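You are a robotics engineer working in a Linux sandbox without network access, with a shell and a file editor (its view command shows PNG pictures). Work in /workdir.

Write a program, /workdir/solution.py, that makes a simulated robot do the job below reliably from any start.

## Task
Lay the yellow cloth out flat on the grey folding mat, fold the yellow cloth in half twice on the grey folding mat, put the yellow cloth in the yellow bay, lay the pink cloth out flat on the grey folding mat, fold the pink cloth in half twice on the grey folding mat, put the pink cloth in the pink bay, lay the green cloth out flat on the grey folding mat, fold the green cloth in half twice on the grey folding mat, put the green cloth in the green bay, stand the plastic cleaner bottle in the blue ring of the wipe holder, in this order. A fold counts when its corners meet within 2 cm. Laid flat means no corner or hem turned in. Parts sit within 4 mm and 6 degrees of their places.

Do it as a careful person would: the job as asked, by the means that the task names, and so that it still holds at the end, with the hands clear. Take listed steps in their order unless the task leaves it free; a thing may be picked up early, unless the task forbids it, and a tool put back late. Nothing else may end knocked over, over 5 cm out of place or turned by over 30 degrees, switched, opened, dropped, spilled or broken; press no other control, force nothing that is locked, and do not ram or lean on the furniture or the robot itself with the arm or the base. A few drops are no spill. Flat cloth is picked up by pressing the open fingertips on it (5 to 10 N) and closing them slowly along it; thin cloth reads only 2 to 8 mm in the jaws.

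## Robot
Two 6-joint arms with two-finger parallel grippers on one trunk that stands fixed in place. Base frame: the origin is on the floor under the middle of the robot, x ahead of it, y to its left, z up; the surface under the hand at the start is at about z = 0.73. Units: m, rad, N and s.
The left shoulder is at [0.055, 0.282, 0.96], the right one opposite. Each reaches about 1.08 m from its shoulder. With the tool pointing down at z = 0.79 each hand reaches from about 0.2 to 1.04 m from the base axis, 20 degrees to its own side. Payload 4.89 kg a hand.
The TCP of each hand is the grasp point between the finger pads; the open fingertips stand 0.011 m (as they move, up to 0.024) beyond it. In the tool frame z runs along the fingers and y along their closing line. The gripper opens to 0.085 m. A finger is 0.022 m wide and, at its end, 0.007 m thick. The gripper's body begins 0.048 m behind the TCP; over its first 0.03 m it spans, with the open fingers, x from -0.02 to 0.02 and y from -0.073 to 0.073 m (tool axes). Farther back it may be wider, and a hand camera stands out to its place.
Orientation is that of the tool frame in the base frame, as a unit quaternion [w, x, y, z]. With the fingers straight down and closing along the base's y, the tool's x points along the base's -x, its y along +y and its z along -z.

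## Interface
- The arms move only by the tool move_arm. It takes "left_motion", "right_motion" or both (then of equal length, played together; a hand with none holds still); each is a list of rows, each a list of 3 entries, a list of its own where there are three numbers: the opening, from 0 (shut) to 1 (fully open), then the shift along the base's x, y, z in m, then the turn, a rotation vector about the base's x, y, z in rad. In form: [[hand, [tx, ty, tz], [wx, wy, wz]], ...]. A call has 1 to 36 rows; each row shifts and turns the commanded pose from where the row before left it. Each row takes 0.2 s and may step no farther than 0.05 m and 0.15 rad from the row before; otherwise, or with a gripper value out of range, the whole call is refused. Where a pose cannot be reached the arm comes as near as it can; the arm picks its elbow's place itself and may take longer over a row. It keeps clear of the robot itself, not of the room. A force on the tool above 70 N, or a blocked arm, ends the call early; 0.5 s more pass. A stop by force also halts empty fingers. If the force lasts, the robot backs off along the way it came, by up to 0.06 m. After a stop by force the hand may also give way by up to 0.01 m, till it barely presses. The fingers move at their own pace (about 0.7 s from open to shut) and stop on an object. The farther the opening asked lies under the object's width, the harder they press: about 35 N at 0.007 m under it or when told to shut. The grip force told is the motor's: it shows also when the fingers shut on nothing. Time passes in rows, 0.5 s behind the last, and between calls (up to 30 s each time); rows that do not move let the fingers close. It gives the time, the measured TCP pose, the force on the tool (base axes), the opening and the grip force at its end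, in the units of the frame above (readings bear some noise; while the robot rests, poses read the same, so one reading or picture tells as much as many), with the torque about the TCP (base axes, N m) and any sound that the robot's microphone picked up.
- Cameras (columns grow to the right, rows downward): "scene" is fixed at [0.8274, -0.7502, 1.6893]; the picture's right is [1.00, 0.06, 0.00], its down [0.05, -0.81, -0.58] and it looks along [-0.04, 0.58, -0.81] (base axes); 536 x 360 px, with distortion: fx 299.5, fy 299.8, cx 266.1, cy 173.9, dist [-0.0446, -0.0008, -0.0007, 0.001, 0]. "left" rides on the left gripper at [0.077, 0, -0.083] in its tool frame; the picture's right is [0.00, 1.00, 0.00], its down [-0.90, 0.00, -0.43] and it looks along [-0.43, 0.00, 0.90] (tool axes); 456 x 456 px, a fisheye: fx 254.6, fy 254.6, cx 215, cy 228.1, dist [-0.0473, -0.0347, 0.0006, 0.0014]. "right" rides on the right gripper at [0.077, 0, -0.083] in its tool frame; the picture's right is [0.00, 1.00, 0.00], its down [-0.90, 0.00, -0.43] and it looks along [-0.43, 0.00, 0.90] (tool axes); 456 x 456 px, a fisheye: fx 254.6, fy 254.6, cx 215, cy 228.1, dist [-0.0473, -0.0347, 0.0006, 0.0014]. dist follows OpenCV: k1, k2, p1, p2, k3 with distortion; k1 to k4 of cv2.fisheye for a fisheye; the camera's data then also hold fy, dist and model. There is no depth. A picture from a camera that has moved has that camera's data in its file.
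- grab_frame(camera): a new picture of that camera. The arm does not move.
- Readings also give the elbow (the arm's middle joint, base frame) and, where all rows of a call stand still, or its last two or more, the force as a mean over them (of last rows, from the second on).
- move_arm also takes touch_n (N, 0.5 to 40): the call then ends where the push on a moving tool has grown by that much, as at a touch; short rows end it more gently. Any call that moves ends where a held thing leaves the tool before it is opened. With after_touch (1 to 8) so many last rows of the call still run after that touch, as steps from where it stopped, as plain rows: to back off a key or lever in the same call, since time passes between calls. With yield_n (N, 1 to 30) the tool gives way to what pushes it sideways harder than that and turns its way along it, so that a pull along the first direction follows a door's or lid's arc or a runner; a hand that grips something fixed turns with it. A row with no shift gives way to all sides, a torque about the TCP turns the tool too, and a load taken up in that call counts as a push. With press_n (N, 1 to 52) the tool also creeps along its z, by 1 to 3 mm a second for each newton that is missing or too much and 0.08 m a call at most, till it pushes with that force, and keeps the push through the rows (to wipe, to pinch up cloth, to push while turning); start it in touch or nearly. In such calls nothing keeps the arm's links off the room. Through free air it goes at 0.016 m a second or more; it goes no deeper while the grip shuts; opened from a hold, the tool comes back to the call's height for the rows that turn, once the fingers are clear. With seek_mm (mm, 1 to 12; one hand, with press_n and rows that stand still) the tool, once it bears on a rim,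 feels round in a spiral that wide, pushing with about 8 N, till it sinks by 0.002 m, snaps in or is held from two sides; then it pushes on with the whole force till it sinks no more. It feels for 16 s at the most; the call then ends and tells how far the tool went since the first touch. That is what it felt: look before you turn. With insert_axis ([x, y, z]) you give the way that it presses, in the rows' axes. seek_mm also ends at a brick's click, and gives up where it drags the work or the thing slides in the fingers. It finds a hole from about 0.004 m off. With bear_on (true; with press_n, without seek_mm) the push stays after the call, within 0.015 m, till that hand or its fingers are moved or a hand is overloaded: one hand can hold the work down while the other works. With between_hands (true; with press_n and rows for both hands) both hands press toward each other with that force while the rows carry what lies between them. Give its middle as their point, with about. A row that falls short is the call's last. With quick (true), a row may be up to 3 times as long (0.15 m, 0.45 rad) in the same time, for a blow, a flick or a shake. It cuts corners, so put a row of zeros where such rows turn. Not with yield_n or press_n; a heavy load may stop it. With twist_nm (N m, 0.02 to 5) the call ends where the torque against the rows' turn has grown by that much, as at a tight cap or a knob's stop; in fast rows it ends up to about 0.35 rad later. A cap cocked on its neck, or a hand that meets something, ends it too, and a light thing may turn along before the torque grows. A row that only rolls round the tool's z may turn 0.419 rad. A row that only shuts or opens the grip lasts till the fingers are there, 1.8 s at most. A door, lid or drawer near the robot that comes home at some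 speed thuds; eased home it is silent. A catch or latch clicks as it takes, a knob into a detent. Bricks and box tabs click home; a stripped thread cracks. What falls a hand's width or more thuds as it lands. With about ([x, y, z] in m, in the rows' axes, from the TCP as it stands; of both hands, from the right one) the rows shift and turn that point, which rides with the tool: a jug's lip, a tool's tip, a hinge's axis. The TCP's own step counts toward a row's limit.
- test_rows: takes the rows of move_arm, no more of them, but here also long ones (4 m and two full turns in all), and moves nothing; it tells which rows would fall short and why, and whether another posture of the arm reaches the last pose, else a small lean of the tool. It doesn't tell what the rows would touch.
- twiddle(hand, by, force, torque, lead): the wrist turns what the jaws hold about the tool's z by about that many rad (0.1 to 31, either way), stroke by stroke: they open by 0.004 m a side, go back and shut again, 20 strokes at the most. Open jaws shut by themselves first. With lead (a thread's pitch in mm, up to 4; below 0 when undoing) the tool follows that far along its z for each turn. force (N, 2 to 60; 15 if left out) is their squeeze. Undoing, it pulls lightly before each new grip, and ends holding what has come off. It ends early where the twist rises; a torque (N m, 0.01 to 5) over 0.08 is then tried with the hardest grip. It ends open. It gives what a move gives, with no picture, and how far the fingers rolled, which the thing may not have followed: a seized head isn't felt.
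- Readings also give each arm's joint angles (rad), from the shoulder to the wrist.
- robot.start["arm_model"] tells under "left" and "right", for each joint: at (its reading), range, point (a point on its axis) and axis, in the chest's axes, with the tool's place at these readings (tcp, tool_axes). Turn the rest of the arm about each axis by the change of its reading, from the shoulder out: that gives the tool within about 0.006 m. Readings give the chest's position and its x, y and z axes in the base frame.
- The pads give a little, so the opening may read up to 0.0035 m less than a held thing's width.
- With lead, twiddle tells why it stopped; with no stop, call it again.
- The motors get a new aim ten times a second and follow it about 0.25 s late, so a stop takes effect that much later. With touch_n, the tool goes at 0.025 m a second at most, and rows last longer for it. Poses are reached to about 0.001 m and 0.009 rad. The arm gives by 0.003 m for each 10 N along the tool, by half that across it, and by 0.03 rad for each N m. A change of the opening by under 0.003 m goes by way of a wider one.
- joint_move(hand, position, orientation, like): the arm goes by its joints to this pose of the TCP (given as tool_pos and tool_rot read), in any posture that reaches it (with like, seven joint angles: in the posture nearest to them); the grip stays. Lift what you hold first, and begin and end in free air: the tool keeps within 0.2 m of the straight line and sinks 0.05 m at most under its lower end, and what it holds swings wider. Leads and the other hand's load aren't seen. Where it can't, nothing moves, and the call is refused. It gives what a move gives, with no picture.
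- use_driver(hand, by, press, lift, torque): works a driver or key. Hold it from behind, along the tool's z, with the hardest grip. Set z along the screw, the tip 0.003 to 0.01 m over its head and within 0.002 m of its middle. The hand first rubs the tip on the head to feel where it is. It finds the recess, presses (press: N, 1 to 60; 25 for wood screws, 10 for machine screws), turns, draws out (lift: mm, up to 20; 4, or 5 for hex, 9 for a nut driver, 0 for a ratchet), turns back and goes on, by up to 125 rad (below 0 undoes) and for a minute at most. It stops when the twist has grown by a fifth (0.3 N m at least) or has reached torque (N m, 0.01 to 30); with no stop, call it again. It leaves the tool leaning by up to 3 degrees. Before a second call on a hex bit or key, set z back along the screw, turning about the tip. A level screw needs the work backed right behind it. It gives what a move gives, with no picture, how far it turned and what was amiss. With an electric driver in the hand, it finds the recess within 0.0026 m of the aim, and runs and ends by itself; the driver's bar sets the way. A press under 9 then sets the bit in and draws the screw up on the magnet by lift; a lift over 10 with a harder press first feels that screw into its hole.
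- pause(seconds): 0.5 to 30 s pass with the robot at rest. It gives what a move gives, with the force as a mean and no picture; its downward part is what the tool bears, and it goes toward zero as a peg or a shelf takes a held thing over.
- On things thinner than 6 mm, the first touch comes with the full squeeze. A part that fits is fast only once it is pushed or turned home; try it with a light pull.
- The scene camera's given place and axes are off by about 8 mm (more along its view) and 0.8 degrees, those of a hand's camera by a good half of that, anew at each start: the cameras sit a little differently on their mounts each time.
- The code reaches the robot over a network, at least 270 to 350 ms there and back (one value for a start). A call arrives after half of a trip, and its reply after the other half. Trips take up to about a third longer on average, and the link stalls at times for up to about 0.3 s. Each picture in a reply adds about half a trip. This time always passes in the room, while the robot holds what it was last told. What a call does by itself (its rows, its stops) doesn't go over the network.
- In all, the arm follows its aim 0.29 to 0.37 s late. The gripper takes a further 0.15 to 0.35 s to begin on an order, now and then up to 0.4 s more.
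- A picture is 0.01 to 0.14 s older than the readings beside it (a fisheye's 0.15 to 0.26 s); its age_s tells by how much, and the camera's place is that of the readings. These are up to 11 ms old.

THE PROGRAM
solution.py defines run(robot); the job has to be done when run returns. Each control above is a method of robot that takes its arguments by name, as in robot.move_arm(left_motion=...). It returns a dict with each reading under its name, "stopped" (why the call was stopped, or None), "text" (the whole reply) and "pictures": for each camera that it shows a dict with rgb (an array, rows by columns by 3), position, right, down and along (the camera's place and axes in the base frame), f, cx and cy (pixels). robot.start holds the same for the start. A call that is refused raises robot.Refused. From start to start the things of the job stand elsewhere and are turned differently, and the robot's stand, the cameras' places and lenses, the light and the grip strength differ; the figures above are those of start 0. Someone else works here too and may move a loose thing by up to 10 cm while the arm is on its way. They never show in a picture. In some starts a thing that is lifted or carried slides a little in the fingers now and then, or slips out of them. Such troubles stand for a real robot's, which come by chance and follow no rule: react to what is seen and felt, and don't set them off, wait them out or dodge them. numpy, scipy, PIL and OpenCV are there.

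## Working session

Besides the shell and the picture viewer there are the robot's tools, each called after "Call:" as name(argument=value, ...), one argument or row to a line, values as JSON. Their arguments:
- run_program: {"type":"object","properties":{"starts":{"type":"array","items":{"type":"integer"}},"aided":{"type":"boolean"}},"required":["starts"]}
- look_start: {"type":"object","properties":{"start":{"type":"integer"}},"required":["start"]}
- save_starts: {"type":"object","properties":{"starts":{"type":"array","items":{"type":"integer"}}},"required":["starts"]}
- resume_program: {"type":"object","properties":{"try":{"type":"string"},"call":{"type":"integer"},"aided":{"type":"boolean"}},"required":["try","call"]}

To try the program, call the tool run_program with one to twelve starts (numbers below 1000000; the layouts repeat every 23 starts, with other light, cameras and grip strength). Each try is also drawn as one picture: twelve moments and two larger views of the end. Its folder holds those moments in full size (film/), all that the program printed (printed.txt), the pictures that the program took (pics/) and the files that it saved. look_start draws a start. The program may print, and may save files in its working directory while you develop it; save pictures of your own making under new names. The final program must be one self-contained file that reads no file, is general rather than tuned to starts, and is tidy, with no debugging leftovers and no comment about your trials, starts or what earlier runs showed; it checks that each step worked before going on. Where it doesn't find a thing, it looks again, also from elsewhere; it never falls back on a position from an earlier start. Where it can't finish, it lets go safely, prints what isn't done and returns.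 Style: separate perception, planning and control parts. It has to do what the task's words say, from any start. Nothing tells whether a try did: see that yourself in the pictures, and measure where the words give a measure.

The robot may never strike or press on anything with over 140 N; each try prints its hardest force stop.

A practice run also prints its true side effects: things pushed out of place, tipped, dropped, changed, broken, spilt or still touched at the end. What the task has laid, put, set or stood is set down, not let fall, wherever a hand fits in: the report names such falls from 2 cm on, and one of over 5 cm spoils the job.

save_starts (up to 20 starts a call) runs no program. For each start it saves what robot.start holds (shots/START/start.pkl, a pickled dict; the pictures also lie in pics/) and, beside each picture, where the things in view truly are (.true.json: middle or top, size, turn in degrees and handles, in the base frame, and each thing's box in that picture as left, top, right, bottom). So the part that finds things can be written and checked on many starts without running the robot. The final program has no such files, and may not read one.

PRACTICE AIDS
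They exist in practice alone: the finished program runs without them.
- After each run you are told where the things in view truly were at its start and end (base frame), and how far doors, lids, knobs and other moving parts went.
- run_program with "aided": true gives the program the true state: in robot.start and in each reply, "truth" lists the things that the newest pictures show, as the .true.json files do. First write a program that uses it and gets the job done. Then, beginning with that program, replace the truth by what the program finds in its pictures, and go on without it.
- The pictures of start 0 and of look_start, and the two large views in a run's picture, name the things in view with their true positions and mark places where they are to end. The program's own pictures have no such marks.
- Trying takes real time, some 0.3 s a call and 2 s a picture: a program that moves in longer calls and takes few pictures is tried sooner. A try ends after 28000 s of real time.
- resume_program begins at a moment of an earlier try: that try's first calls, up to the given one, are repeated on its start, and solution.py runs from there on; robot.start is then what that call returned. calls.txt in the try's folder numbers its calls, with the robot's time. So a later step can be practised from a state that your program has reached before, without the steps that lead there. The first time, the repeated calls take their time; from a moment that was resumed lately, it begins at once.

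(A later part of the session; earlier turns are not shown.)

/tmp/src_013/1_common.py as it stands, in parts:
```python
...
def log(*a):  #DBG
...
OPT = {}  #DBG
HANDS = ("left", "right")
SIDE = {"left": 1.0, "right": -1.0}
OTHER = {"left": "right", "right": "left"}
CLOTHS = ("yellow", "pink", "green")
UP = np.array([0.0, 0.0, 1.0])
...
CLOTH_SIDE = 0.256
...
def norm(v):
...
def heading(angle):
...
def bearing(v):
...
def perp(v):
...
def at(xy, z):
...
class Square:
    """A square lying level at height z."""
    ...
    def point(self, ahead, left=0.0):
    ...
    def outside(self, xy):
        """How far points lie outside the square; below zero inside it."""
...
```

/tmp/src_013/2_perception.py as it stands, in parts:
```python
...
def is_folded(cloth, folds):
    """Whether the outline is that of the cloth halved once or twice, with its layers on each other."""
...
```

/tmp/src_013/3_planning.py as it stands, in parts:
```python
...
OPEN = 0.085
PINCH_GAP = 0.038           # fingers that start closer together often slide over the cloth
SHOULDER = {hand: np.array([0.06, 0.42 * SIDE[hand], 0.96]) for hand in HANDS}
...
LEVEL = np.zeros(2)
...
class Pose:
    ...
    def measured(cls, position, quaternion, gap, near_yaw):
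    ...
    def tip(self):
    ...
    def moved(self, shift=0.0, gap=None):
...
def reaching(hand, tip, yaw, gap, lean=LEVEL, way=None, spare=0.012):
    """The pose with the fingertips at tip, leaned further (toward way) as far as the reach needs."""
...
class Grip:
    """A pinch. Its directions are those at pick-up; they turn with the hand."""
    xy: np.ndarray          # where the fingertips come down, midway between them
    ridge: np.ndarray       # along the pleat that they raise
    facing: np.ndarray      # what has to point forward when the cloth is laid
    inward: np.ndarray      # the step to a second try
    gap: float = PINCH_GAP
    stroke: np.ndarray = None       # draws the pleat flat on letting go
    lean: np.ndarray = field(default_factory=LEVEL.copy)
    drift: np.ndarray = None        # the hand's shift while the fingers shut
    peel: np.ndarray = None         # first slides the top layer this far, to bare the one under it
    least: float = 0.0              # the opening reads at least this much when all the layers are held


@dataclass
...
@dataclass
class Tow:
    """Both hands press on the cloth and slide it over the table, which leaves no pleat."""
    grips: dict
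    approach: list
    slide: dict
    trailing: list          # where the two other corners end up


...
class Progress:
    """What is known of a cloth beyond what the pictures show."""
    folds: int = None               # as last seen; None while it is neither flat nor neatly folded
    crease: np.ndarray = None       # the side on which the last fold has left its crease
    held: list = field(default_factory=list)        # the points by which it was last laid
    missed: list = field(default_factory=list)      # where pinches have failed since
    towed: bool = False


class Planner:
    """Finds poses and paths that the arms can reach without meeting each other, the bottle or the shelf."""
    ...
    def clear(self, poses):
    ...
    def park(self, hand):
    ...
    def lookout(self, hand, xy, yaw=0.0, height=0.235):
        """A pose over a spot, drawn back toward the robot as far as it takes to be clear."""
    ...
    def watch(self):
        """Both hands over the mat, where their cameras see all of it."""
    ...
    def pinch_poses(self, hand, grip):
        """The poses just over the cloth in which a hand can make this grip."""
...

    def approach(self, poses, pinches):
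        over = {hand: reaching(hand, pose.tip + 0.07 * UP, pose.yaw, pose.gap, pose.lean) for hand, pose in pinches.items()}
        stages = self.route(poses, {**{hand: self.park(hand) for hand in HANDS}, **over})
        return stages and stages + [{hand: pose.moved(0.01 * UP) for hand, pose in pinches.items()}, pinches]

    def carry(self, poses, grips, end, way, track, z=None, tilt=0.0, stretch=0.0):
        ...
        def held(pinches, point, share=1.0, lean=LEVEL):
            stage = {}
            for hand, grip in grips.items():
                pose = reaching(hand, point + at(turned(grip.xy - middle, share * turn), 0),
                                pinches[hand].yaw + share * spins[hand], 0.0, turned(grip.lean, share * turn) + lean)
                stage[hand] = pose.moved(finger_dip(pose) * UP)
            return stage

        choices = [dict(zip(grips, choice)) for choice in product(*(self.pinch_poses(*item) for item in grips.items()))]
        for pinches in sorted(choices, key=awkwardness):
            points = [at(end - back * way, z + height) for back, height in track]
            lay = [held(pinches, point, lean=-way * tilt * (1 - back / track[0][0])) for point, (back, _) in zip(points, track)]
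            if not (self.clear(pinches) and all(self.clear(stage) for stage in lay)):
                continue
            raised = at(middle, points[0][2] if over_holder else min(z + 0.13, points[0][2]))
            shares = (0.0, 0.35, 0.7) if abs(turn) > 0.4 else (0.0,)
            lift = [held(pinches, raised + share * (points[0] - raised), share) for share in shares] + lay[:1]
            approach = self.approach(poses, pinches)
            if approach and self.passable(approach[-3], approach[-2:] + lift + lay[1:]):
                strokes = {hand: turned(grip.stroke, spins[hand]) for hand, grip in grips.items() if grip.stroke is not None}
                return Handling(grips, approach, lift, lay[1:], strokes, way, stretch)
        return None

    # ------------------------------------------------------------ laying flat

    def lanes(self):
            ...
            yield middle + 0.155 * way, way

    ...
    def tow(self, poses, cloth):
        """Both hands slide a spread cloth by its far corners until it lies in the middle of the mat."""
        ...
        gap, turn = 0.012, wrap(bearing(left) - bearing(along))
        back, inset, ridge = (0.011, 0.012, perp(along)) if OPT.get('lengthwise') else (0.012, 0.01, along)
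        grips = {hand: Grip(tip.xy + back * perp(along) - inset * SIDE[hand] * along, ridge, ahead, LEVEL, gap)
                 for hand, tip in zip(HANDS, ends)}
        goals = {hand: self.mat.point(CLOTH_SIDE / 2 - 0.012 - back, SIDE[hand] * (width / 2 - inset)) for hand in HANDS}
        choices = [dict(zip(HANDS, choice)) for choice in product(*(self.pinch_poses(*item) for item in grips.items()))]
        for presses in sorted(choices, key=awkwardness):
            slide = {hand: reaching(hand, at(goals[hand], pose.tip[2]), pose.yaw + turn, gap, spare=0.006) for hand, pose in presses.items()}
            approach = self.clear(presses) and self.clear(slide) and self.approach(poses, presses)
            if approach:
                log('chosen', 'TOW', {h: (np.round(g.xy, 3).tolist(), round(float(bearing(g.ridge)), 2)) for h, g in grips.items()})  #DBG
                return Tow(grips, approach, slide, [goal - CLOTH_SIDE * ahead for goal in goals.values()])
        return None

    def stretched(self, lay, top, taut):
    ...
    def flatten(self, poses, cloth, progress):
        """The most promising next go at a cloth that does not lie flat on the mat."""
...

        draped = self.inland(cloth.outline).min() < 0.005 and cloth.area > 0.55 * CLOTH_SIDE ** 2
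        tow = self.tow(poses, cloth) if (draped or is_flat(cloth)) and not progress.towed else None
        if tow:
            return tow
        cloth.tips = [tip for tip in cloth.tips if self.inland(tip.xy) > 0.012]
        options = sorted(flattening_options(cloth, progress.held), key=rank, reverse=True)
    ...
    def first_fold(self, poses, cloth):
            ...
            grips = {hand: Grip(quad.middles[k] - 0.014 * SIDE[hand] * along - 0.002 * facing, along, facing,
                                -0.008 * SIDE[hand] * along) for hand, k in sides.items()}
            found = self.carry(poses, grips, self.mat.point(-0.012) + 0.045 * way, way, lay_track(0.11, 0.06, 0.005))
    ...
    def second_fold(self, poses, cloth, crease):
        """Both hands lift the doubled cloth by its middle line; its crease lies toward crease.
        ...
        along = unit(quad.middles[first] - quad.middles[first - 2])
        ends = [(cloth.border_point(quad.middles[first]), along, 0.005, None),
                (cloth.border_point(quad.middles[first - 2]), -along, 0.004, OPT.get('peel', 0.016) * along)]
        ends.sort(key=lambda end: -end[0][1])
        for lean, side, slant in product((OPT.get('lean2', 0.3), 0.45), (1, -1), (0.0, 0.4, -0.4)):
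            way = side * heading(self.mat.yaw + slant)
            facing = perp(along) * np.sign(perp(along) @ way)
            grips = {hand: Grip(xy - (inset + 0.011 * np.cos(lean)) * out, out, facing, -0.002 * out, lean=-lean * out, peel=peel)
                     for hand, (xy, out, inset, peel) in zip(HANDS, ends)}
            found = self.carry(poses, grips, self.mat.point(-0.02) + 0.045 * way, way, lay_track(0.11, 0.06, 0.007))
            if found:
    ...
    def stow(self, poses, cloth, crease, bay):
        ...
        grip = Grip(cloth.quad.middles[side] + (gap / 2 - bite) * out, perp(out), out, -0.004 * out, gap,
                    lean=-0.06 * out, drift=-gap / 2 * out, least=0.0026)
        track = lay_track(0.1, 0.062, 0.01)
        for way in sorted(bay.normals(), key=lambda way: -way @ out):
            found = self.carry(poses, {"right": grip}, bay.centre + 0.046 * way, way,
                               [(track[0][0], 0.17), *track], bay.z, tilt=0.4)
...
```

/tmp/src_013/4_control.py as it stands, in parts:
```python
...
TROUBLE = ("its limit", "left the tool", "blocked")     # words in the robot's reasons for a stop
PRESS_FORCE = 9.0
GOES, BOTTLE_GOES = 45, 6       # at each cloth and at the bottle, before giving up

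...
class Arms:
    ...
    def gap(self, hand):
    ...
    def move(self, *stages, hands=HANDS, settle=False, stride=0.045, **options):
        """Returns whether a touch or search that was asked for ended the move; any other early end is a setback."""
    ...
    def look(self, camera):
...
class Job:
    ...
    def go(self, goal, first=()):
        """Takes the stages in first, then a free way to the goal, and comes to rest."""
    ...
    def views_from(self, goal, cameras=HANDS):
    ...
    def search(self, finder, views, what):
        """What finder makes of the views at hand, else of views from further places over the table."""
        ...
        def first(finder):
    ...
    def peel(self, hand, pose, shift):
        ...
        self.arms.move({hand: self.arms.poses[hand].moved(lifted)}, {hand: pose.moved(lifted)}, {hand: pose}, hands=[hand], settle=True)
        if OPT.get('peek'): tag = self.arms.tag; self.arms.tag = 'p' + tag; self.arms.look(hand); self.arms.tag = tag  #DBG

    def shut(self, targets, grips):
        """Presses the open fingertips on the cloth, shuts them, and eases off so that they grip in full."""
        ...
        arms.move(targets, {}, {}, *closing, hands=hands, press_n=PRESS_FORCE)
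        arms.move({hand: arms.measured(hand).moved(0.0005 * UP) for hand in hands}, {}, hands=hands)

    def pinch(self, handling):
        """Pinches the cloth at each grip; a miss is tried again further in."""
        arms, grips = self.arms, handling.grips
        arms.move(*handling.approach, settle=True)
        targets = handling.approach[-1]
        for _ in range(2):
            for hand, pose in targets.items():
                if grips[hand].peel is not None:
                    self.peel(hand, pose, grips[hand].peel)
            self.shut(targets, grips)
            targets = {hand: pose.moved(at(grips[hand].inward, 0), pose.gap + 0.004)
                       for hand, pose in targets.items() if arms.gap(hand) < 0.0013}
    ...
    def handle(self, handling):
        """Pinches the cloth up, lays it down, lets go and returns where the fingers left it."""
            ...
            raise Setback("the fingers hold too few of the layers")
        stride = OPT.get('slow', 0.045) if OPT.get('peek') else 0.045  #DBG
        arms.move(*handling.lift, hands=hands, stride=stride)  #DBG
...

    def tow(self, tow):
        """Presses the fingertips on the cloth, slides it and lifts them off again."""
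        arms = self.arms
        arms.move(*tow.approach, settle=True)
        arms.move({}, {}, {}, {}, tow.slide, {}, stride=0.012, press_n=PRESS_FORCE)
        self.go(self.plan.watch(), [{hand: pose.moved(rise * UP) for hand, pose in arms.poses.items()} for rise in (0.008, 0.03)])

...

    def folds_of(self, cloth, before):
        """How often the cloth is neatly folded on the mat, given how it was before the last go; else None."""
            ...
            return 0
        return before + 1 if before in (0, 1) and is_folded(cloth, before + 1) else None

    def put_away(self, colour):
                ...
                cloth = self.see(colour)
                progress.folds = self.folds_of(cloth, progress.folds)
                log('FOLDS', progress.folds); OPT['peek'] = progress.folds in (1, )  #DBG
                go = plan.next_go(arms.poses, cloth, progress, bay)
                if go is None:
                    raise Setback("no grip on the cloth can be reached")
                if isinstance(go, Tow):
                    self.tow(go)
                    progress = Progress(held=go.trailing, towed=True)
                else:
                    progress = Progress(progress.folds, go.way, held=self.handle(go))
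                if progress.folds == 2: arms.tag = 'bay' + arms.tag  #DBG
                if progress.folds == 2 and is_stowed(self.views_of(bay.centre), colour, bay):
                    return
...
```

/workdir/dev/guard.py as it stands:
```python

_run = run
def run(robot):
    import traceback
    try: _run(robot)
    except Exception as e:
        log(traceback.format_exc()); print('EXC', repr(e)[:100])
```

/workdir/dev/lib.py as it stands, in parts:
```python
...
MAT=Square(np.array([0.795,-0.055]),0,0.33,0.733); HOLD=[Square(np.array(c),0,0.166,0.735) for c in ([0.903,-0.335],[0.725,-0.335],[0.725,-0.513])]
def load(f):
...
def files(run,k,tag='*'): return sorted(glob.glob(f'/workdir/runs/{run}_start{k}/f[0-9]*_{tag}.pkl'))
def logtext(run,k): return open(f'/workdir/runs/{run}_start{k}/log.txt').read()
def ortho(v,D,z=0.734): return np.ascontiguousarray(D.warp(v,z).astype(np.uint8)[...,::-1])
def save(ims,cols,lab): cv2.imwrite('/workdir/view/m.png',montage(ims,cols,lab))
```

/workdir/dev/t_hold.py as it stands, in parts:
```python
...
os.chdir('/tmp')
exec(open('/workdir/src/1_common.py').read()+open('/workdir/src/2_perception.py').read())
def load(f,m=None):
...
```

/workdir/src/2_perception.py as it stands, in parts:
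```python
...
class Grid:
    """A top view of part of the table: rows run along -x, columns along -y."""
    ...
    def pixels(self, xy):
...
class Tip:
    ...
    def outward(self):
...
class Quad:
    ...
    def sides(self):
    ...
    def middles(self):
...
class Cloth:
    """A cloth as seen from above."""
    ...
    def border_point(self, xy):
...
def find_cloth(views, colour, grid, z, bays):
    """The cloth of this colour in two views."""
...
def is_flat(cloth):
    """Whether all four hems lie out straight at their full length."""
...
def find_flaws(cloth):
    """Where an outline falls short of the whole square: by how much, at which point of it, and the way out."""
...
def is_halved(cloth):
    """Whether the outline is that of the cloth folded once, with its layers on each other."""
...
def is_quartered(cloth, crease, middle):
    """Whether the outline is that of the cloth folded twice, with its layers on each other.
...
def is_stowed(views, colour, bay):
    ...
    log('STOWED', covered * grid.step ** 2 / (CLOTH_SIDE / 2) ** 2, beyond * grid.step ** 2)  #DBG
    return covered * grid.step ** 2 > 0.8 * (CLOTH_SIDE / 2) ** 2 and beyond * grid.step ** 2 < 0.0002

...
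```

View /workdir/view/m.png

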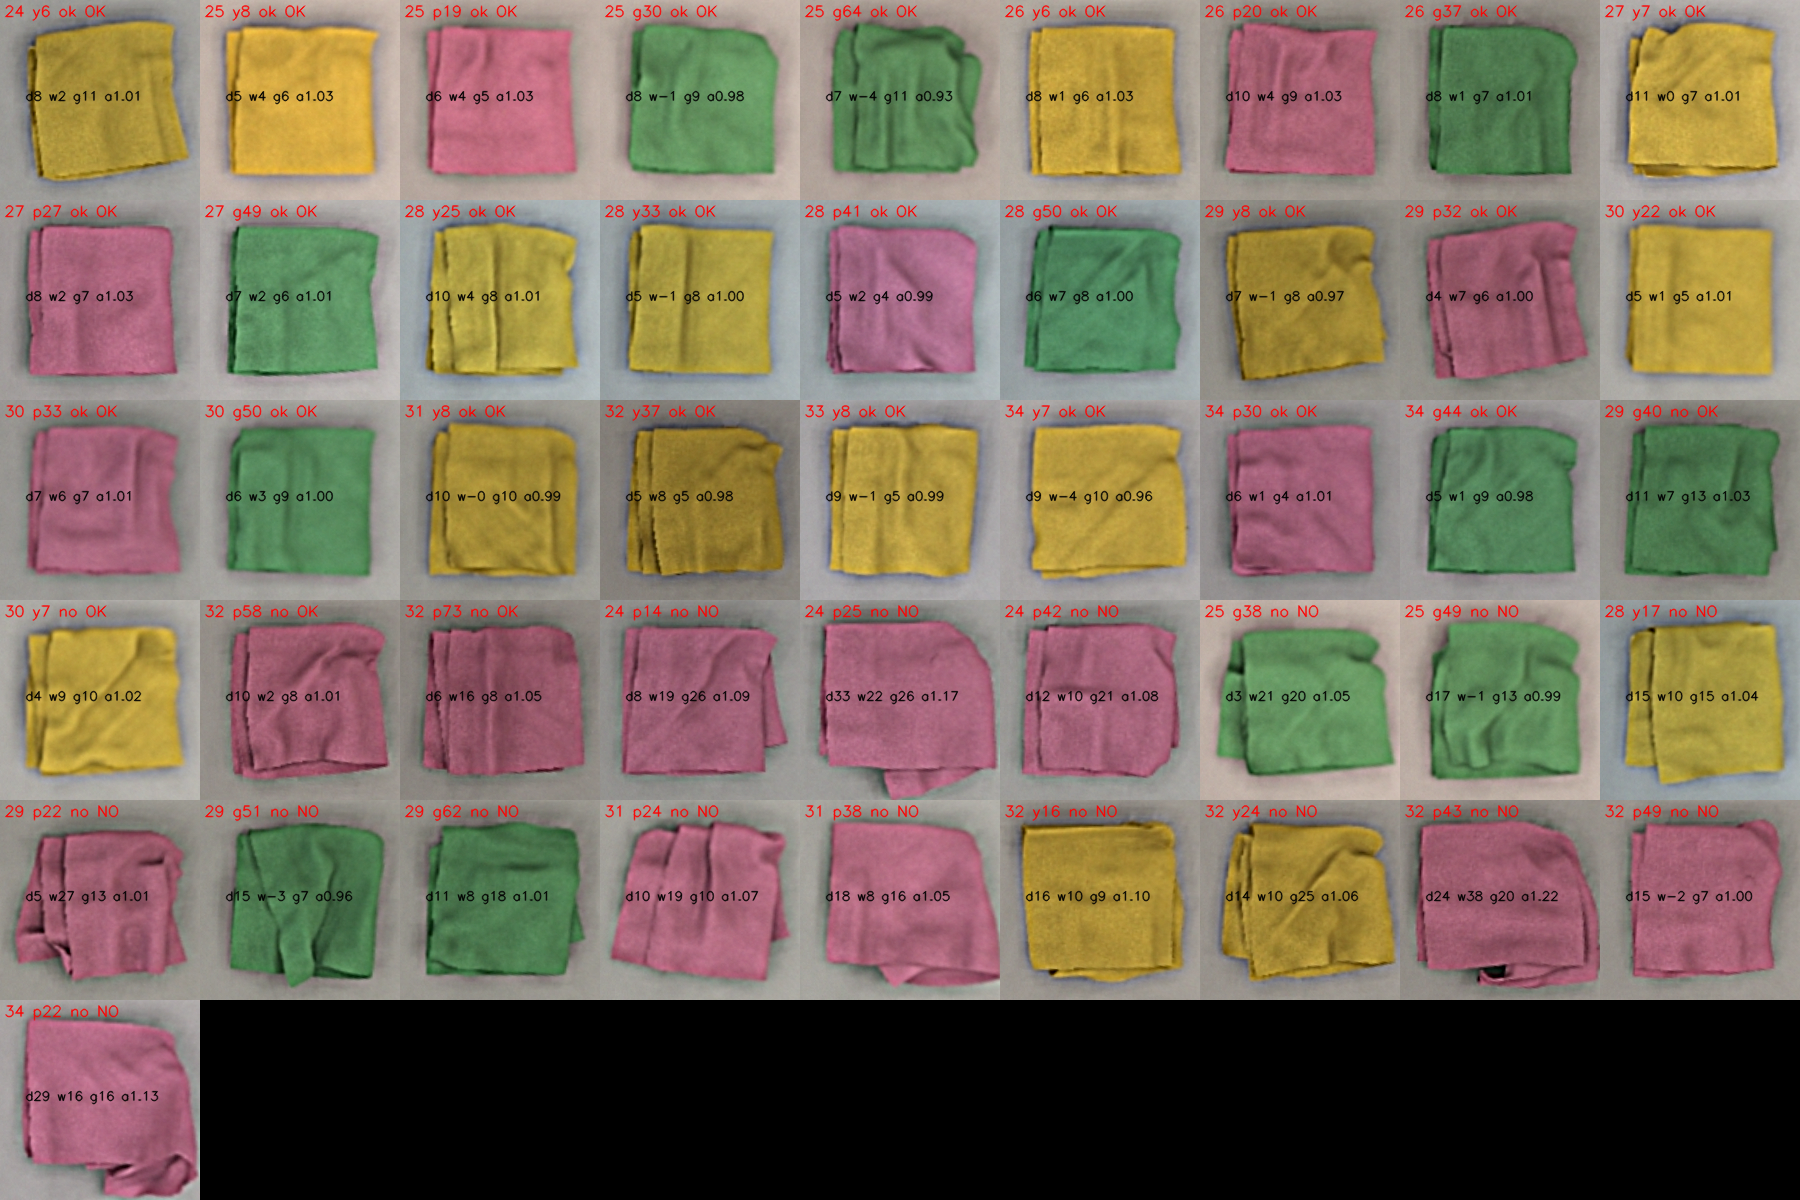

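```bash
cd /workdir && cat > dev/ed.py <<'EOF'
def sub(path, a, b):
    s=open(path).read(); assert s.count(a)==1,(path,a[:80],s.count(a)); open(path,'w').write(s.replace(a,b))
K='/workdir/src/1_common.py'; P='/workdir/src/2_perception.py'; L='/workdir/src/3_planning.py'; C='/workdir/src/4_control.py'
EOF
python3 - <<'EOF'
exec(open('/workdir/dev/ed.py').read())
sub(L,'''    least: float = 0.0              # the opening reads at least this much when all the layers are held
''','''    least: float = 0.0              # the opening reads at least this much when all the layers are held
    firm: bool = False              # whether no layer may creep in the fingers
''')
sub(L,'''class Tow:
    """Both hands press on the cloth and slide it over the table, which leaves no pleat."""
    grips: dict
    approach: list
    slide: dict
    trailing: list          # where the two other corners end up
''','''class Slide:
    """Both hands press on the cloth and one or both slide along the table, which leaves no pleat."""
    grips: dict
    approach: list
    goal: dict
    force: float
    after: "Progress"
''')
sub(L,'''    towed: bool = False
''','''    stroked: list = field(default_factory=list)     # where it has been smoothed since
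    towed: bool = False
''')
sub(L,'''        back, inset, ridge = (0.011, 0.012, perp(along)) if OPT.get('lengthwise') else (0.012, 0.01, along)
        grips = {hand: Grip(tip.xy + back * perp(along) - inset * SIDE[hand] * along, ridge, ahead, LEVEL, gap)
''','''        back, inset = 0.011, 0.012
        grips = {hand: Grip(tip.xy + back * perp(along) - inset * SIDE[hand] * along, perp(along), ahead, LEVEL, gap)
''')
sub(L,'''        choices = [dict(zip(HANDS, choice)) for choice in product(*(self.pinch_poses(*item) for item in grips.items()))]
        for presses in sorted(choices, key=awkwardness):
            slide = {hand: reaching(hand, at(goals[hand], pose.tip[2]), pose.yaw + turn, gap, spare=0.006) for hand, pose in presses.items()}
            approach = self.clear(presses) and self.clear(slide) and self.approach(poses, presses)
            if approach:
                log('chosen', 'TOW', {h: (np.round(g.xy, 3).tolist(), round(float(bearing(g.ridge)), 2)) for h, g in grips.items()})  #DBG
                return Tow(grips, approach, slide, [goal - CLOTH_SIDE * ahead for goal in goals.values()])
        return None
''','''        found = self.slide(poses, grips, goals, turn, PRESS_FORCE,
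                           Progress(held=[goal - CLOTH_SIDE * ahead for goal in goals.values()], towed=True))
        if found: log('chosen', 'TOW', {h: (np.round(g.xy, 3).tolist(), round(float(bearing(g.ridge)), 2)) for h, g in grips.items()})  #DBG
        return found

    def smooth(self, poses, cloth, progress):
        """One hand holds a nearly flat cloth down while the other strokes its worst corner or hem outward."""
        depth, xy, out = find_flaws(cloth)[0]
        if depth > 0.04 or any(norm(xy - before) < 0.04 for before in progress.stroked):
            return None
        start = xy - (2 * depth + 0.014) * out
        after = replace(progress, stroked=progress.stroked + [xy])
        for lean in (0.0, 0.15, 0.3, 0.45):
            stroke = Grip(start, perp(out), out, LEVEL, 0.0)
            hold = Grip(xy - 0.215 * out, out, out, LEVEL, 0.012, lean=lean * out)
            for hand in sorted(HANDS, key=lambda hand: -SIDE[hand] * out[1]):
                found = self.slide(poses, {hand: stroke, OTHER[hand]: hold}, {hand: xy + 0.008 * out}, 0.0, OPT.get('rub', 5.0), after)
                if found:
                    log('chosen', 'RUB%.0f' % (1000 * depth), {h: (np.round(g.xy, 3).tolist(), round(float(bearing(g.ridge)), 2)) for h, g in found.grips.items()})  #DBG
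                    return found
        return None
''')
sub(L,'''    # ------------------------------------------------------------ laying flat
''','''    def slide(self, poses, grips, goals, turn, force, after):
        """The go that presses the fingertips on the cloth at these grips and slides them to the goals, or None."""
        for presses in self.choices(grips):
            goal = {hand: reaching(hand, at(xy, presses[hand].tip[2]), presses[hand].yaw + turn, presses[hand].gap, spare=0.006)
                    for hand, xy in goals.items()}
            approach = self.clear(presses) and self.clear({**presses, **goal}) and self.approach(poses, presses)
            if approach:
                return Slide(grips, approach, goal, force, after)
        return None

    # ------------------------------------------------------------ laying flat
''')
sub(L,'''        choices = [dict(zip(grips, choice)) for choice in product(*(self.pinch_poses(*item) for item in grips.items()))]
        for pinches in sorted(choices, key=awkwardness):
''','''        for pinches in self.choices(grips):
''')
sub(L,'''    def approach(self, poses, pinches):
''','''    def choices(self, grips):
        """All the ways to pose the hands for these grips, the easiest first."""
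        poses = product(*(self.pinch_poses(*item) for item in grips.items()))
        return sorted((dict(zip(grips, choice)) for choice in poses), key=awkwardness)

    def approach(self, poses, pinches):
''')
sub(L,'''        tow = self.tow(poses, cloth) if (draped or is_flat(cloth)) and not progress.towed else None
        if tow:
            return tow
''','''        found = self.tow(poses, cloth) if (draped or is_flat(cloth)) and not progress.towed else None
        if not found and cloth.area > 0.88 * CLOTH_SIDE ** 2 and self.mat.outside(cloth.outline).max() < 0.003:
            found = self.smooth(poses, cloth, progress)
        if found:
            return found
''')
sub(L,'''PINCH_GAP = 0.038 ''','''PRESS_FORCE = 9.0           # of the fingertips on the cloth, to pinch or to slide it
PINCH_GAP = 0.038 ''')
sub(C,'''PRESS_FORCE = 9.0
''','')
sub(L,'''                                -0.008 * SIDE[hand] * along) for hand, k in sides.items()}''','''                                -0.008 * SIDE[hand] * along, firm=True) for hand, k in sides.items()}''')
sub(L,'''        ends = [(cloth.border_point(quad.middles[first]), along, 0.005, None),
                (cloth.border_point(quad.middles[first - 2]), -along, 0.004, OPT.get('peel', 0.016) * along)]
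        ends.sort(key=lambda end: -end[0][1])
        for lean, side, slant in product((OPT.get('lean2', 0.3), 0.45), (1, -1), (0.0, 0.4, -0.4)):
            way = side * heading(self.mat.yaw + slant)
            facing = perp(along) * np.sign(perp(along) @ way)
            grips = {hand: Grip(xy - (inset + 0.011 * np.cos(lean)) * out, out, facing, -0.002 * out, lean=-lean * out, peel=peel)
                     for hand, (xy, out, inset, peel) in zip(HANDS, ends)}
''','''        ends = [(cloth.border_point(quad.middles[first]), along, 0.005, OPT.get('leanc', 0.3), None),
                (cloth.border_point(quad.middles[first - 2]), -along, 0.004, OPT.get('leanh', 0.3), OPT.get('peel', 0.016) * along)]
        ends.sort(key=lambda end: -end[0][1])
        for more, side, slant in product((0.0, 0.15), (1, -1), (0.0, 0.4, -0.4)):
            way = side * heading(self.mat.yaw + slant)
            facing = perp(along) * np.sign(perp(along) @ way)
            grips = {hand: Grip(xy - (inset + 0.011 * np.cos(lean + more)) * out, out, facing, -0.002 * out,
                                lean=-(lean + more) * out, peel=peel, firm=True)
                     for hand, (xy, out, inset, lean, peel) in zip(HANDS, ends)}
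''')
sub(L,'''                    lean=-0.06 * out, drift=-gap / 2 * out, least=0.0026)''','''                    lean=-0.06 * out, drift=-(gap / 2 + OPT.get('drift', 0)) * out, least=0.0026, firm=True)''')
sub(L,'''bay.centre + 0.046 * way, way,''','''bay.centre + 0.05 * way, way,''')
sub(L,'''    held: list = field(default_factory=list)        # the points by which it was last laid
''','''    middle: np.ndarray = None       # where the second fold has left the cloth's middle
    held: list = field(default_factory=list)        # the points by which it was last laid
''')
# control
sub(C,'''        if OPT.get('peek'): tag = self.arms.tag; self.arms.tag = 'p' + tag; self.arms.look(hand); self.arms.tag = tag  #DBG

''','''        self.peek(hand)  #DBG
        if OPT.get('hem') not in ('L', 'L2'):
            return pose
        arms, lifted, narrow = self.arms, 0.016 * UP, OPT.get('narrow', 0.02)
        arms.move({hand: pose}, {}, {}, {hand: pose.moved(gap=OPT.get('ridge', 0.012))}, hands=[hand], press_n=PRESS_FORCE)
        again = pose.moved(at(1.3 * shift, 0), narrow) if OPT['hem'] == 'L' else pose.moved(at(0.7 * shift, 0), narrow)
        arms.move({hand: arms.poses[hand].moved(0.004 * UP)}, {hand: pose.moved(lifted, narrow)}, {}, {hand: again.moved(lifted)}, {hand: again}, hands=[hand], settle=True)
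        self.peek(hand)  #DBG
        if OPT['hem'] == 'L':
            back = again.moved(at(-OPT.get('back', 1.0) * shift, 0))
            arms.move({}, {}, {}, {hand: back}, {}, hands=[hand], stride=0.004, press_n=6)
            self.peek(hand)  #DBG
            again = replace(back, pos=at(back.pos, arms.poses[hand].pos[2]))
        return again

    def peek(self, hand):  #DBG
        if OPT.get('peek'): tag = self.arms.tag; self.arms.tag = 'p' + tag; self.arms.look(hand); self.arms.tag = tag  #DBG

    def closeup(self, xy):  #DBG
        tag = self.arms.tag; self.arms.tag = 'c' + tag  #DBG
        self.views_from({'right': self.plan.lookout('right', xy + [0.06, 0], height=0.09), 'left': self.plan.park('left')}, ['right']); self.arms.tag = tag  #DBG

''')
sub(C,'''        arms.move({hand: arms.measured(hand).moved(0.0005 * UP) for hand in hands}, {}, hands=hands)
''','''        arms.move({hand: arms.measured(hand).moved(0.0005 * UP) for hand in hands}, {}, hands=hands)
        weak = [hand for hand in hands if arms.reading[hand + "_finger_force"] < 15
                and arms.gap(hand) > (0.0013 if grips[hand].firm else 0.005)]
        if weak:
            eased = {hand: arms.poses[hand].moved(0.0012 * UP) for hand in weak}
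            arms.move(eased, {hand: pose.moved(gap=arms.gap(hand) + 0.004) for hand, pose in eased.items()}, eased, {}, hands=weak)
''')
sub(C,'''        targets = handling.approach[-1]
        for _ in range(2):
            for hand, pose in targets.items():
                if grips[hand].peel is not None:
                    self.peel(hand, pose, grips[hand].peel)
            self.shut(targets, grips)
''','''        targets = handling.approach[-1]
        for _ in range(2):
            self.shut({hand: pose if grips[hand].peel is None else self.peel(hand, pose, grips[hand].peel)
                       for hand, pose in targets.items()}, grips)
''')
sub(C,'''        stride = OPT.get('slow', 0.045) if OPT.get('peek') else 0.045  #DBG''','''        stride = OPT.get('slow', 0.045) if OPT.get('folds') else 0.045  #DBG''')
sub(C,'''    def tow(self, tow):
        """Presses the fingertips on the cloth, slides it and lifts them off again."""
        arms = self.arms
        arms.move(*tow.approach, settle=True)
        arms.move({}, {}, {}, {}, tow.slide, {}, stride=0.012, press_n=PRESS_FORCE)
''','''    def slide(self, slide):
        """Presses the fingertips on the cloth, slides them and lifts them off again."""
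        arms = self.arms
        arms.move(*slide.approach, settle=True)
        arms.move({}, {}, {}, {}, slide.goal, {}, stride=0.012 if len(slide.goal) == 2 else 0.007, press_n=slide.force)
''')
sub(C,'''    def folds_of(self, cloth, before):''','''    def folds_of(self, cloth, progress):''')
sub(C,'''        return before + 1 if before in (0, 1) and is_folded(cloth, before + 1) else None
''','''        if progress.folds == 0 and is_halved(cloth):
            return 1
        if progress.folds == 1 and is_quartered(cloth, progress.crease, progress.middle):
            return 2
        return None
''')
sub(C,'''                progress.folds = self.folds_of(cloth, progress.folds)
                log('FOLDS', progress.folds); OPT['peek'] = progress.folds in (1, )  #DBG
''','''                if progress.folds == 1: self.closeup(cloth.quad.centre)  #DBG
                progress.folds = self.folds_of(cloth, progress)
                log('FOLDS', progress.folds); OPT['peek'] = progress.folds in (1, ); OPT['folds'] = progress.folds; OPT.get('cap', lambda f: 0)(progress.folds)  #DBG
''')
sub(C,'''                if isinstance(go, Tow):
                    self.tow(go)
                    progress = Progress(held=go.trailing, towed=True)
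                else:
                    progress = Progress(progress.folds, go.way, held=self.handle(go))
                if progress.folds == 2: arms.tag = 'bay' + arms.tag  #DBG
''','''                if isinstance(go, Slide):
                    self.slide(go)
                    progress = go.after
                else:
                    held = self.handle(go)
                    middle = next(xy for xy, grip in zip(held, go.grips.values()) if grip.peel is None)
                    progress = Progress(progress.folds, go.way, middle, held)
                if progress.folds == 2: arms.tag = 'bay' + arms.tag; self.closeup(bay.centre)  #DBG
''')
sub(P,'''    return covered * grid.step ** 2 > 0.8 *''','''    return covered * grid.step ** 2 > 0.86 *''')
EOF
cat > dev/x14.py <<'EOF'

_job = run
def run(robot):
    k = int(round(robot.start['pictures']['scene']['f'] * 100))
    rng = np.random.default_rng(k + 3); t0 = time.time()
    def vary():
        hem = str(rng.choice(['L', 'L', 'L2', 'M']))
        OPT.update(hem=hem, slow=0.035, rub=float(rng.choice([3.0, 7.0])), drift=float(rng.choice([0, 0.007])), narrow=float(rng.choice([0.016, 0.022])),
                   **(dict(peel=0.013, leanh=0.1, leanc=0.5) if hem == 'M' else dict(peel=0.018, leanh=0.3, leanc=0.3)))
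        log('MODE', {k: v for k, v in OPT.items() if not callable(v)})
    def cap(folds):
        if time.time() - t0 > 1800 and folds is None: raise KeyboardInterrupt
    OPT.update(vary=vary, cap=cap)
    try: _job(robot)
    except KeyboardInterrupt: print('time cap')
EOF
python3 dev/build.py dev/x14.py; for k in 0 1 2 3; do python3 dev/mock.py $k | grep -v NEAR; grep -E "chosen|QUART" /tmp/mock/log.txt | cut -c1-60 | tr '\n' ';' | cut -c1-600; echo; done
```

```text
1818 lines
All three cloths lie folded in their bays, and the bottle stands in its ring.
t 617 {'pink': 7, 'green': 7, 'yellow': 7} [ 0.903 -0.513  0.735]
chosen T0.15 {'right': ([0.685, 0.22], 3.12)};chosen K0.44 {'left': ([0.794, 0.073], 0.73), 'right': ([0.7;chosen P2_D1.13 {'left': ([0.744, 0.098], 1.16), 'right': ([;chosen TOW {'left': ([0.775, 0.062], -3.14), 'right': ([0.77;chosen F1 {'left': ([0.787, 0.059], 1.57), 'right': ([0.787,;chosen F2 {'left': ([0.814, -0.016], 0.9), 'right': ([0.752,;QUART 0.0023 0.002 [0.0011, 0.0009, 0.0014] 1.0314 0.0;chosen ST {'right': ([0.827, -0.055], 1.57)};chosen T0.14 {'left': ([1.024, 0.208], 0.03)};chosen K0.44 {'left': ([0.795, 0.072], 0.74), 'right': ([0.7;chosen P2_D1.13 {'left': ([0.744, 0.098], 

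All three cloths lie folded in their bays, and the bottle stands in its ring.
t 605 {'pink': 7, 'green': 7, 'yellow': 7} [ 0.902 -0.513  0.735]
chosen T0.15 {'left': ([0.748, 0.275], 1.55)};chosen K0.44 {'left': ([0.795, 0.072], 0.74), 'right': ([0.7;chosen P2_D1.12 {'left': ([0.744, 0.098], 1.15), 'right': ([;chosen TOW {'left': ([0.775, 0.062], -3.14), 'right': ([0.77;chosen F1 {'left': ([0.787, 0.059], 1.57), 'right': ([0.787,;chosen F2 {'left': ([0.814, -0.016], 0.89), 'right': ([0.752;QUART 0.0031 0.003 [0.001, 0.0009, 0.0007] 1.0303 0.0024;chosen ST {'right': ([0.827, -0.055], 1.57)};chosen T0.14 {'left': ([1.024, 0.207], 0.03)};chosen K0.43 {'left': ([0.795, 0.072], 0.74), 'right': ([0.7;chosen P2_D1.12 {'left': ([0.744, 0.098]

All three cloths lie folded in their bays, and the bottle stands in its ring.
t 617 {'pink': 7, 'green': 7, 'yellow': 7} [ 0.903 -0.513  0.735]
chosen T0.15 {'left': ([0.74, 0.165], -1.55)};chosen K0.44 {'left': ([0.795, 0.072], 0.74), 'right': ([0.7;chosen P2_D1.13 {'left': ([0.744, 0.098], 1.15), 'right': ([;chosen TOW {'left': ([0.775, 0.062], -3.14), 'right': ([0.77;chosen F1 {'left': ([0.787, 0.059], 1.57), 'right': ([0.787,;chosen F2 {'left': ([0.814, -0.016], 0.89), 'right': ([0.752;QUART 0.003 0.0031 [0.001, 0.0008, 0.0009] 1.0292 0.0044;chosen ST {'right': ([0.827, -0.055], 1.57)};chosen T0.15 {'left': ([1.024, 0.207], 0.03)};chosen K0.44 {'left': ([0.795, 0.072], 0.74), 'right': ([0.7;chosen P2_D1.13 {'left': ([0.744, 0.098]

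All three cloths lie folded in their bays, and the bottle stands in its ring.
t 601 {'pink': 7, 'green': 7, 'yellow': 7} [ 0.903 -0.513  0.735]
chosen T0.15 {'left': ([0.748, 0.275], 1.55)};chosen K0.44 {'left': ([0.795, 0.072], 0.74), 'right': ([0.7;chosen P2_D1.12 {'left': ([0.744, 0.098], 1.15), 'right': ([;chosen TOW {'left': ([0.775, 0.062], -3.14), 'right': ([0.77;chosen F1 {'left': ([0.787, 0.059], 1.57), 'right': ([0.787,;chosen F2 {'left': ([0.814, -0.016], 0.89), 'right': ([0.752;QUART 0.0031 0.003 [0.001, 0.0009, 0.0007] 1.0303 0.0024;chosen ST {'right': ([0.827, -0.055], 1.57)};chosen T0.14 {'left': ([1.024, 0.207], 0.03)};chosen K0.43 {'left': ([0.795, 0.072], 0.74), 'right': ([0.7;chosen P2_D1.12 {'left': ([0.744, 0.098]
```

```bash
cd /workdir && cat > dev/t_rub.py <<'EOF'
exec(open('/workdir/dev/lib.py').read())
BAYS=dict(zip(CLOTHS,HOLD)); plan=Planner(); plan.mat=MAT; plan.bays=BAYS; plan.brink=0.204; plan.cap=np.array([1.03,-0.1,0.852])
run='013'; ims=[]; lab=[]; step=0.0015
for d in sorted(glob.glob(f'/workdir/runs/{run}_start*')):
    k=d.split('start')[-1]; B=re.split(r'\n(?=MODE)',logtext(run,k))
    for i,b in enumerate(B[:-1]):
        if 'chosen TOW' not in b: continue
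        m=re.search(r'SEE (\w+) area \S+ centre (\[.*?\])',B[i+1])
        if not m or 'FOLDS None' not in B[i+1]: continue
        tag=m.group(1); V=[load(f) for f in files(run,k,tag) if 'scene' not in f][-2:]; c=np.array(eval(m.group(2)))
        cl=find_cloth(V,{x[0]:x for x in CLOTHS}[tag[0]],Grid(c,0.22,0.001),0.733,BAYS)
        t=time.time(); go=plan.flatten(plan.watch(),cl,Progress(towed=True)); dt=time.time()-t
        D=Grid(c,0.15,step); im=ortho(V[0],D)
        if isinstance(go,Slide):
            for h,g in go.grips.items(): cv2.circle(im,tuple(D.pixels(g.xy).astype(int)),4,(255,0,0) if h=='left' else (0,0,255),1)
            for h,p in go.goal.items(): cv2.line(im,tuple(D.pixels(go.grips[h].xy).astype(int)),tuple(D.pixels(p.tip[:2]).astype(int)),(0,0,0),1)
        ims.append(im); lab.append(f'{k} {tag} {type(go).__name__[0]} {find_flaws(cl)[0][0]*1000:.0f} {dt:.1f}s')
save(ims,9,lab)
for M in (dict(leanh=0.1,leanc=0.5),dict(leanh=0.3,leanc=0.3)):
    OPT.update(M)
    for a in (0.9,0.7,-0.9):
        sq=Square(np.array([0.783,-0.055]),a,0.128,0)
        P=np.array([sq.point(x,y) for x,y in ((0.064,0.128),(-0.064,0.128),(-0.064,-0.128),(0.064,-0.128))])
        O=np.vstack([np.linspace(p,q,int(norm(p-q)*1000),endpoint=False) for p,q in zip(P,np.roll(P,-1,0))])
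        go=plan.second_fold(plan.watch(),Cloth(O,[],np.zeros(len(O)),[]),-heading(a))
        print(M,a,go and {h:round(float(norm(g.lean)),2) for h,g in go.grips.items()},go and go.way.round(2))
EOF
python3 dev/t_rub.py
```

```text
{'leanh': 0.1, 'leanc': 0.5} 0.9 {'left': 0.1, 'right': 0.5} [1. 0.]
{'leanh': 0.1, 'leanc': 0.5} 0.7 {'left': 0.1, 'right': 0.5} [1. 0.]
{'leanh': 0.1, 'leanc': 0.5} -0.9 {'left': 0.5, 'right': 0.1} [1. 0.]
{'leanh': 0.3, 'leanc': 0.3} 0.9 {'left': 0.3, 'right': 0.3} [1. 0.]
{'leanh': 0.3, 'leanc': 0.3} 0.7 {'left': 0.3, 'right': 0.3} [1. 0.]
{'leanh': 0.3, 'leanc': 0.3} -0.9 {'left': 0.3, 'right': 0.3} [1. 0.]
```

View /workdir/view/m.png

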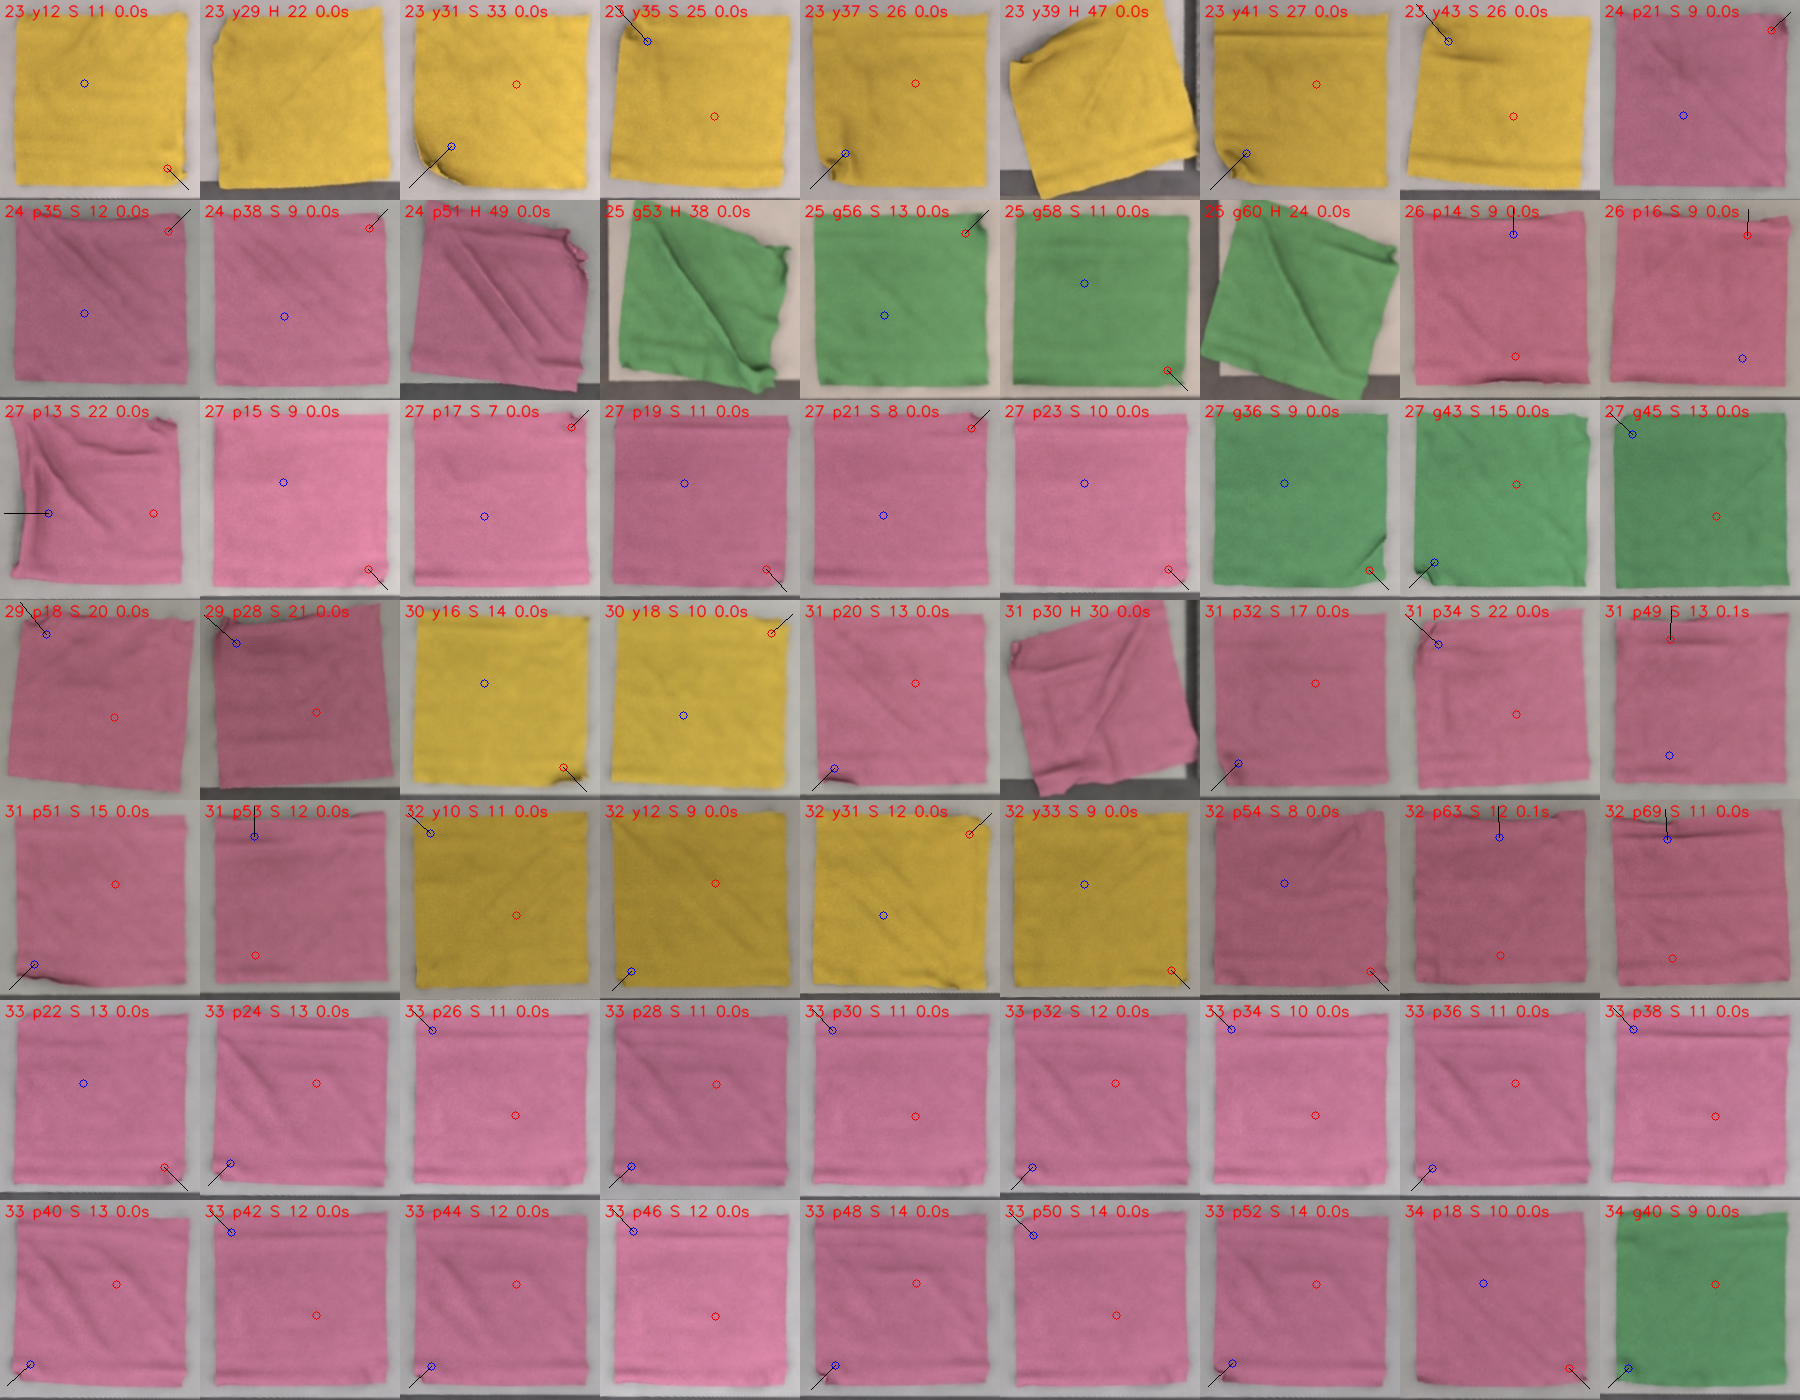

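```bash
cd /workdir && python3 dev/build.py dev/x14.py
```

```text
1818 lines
```

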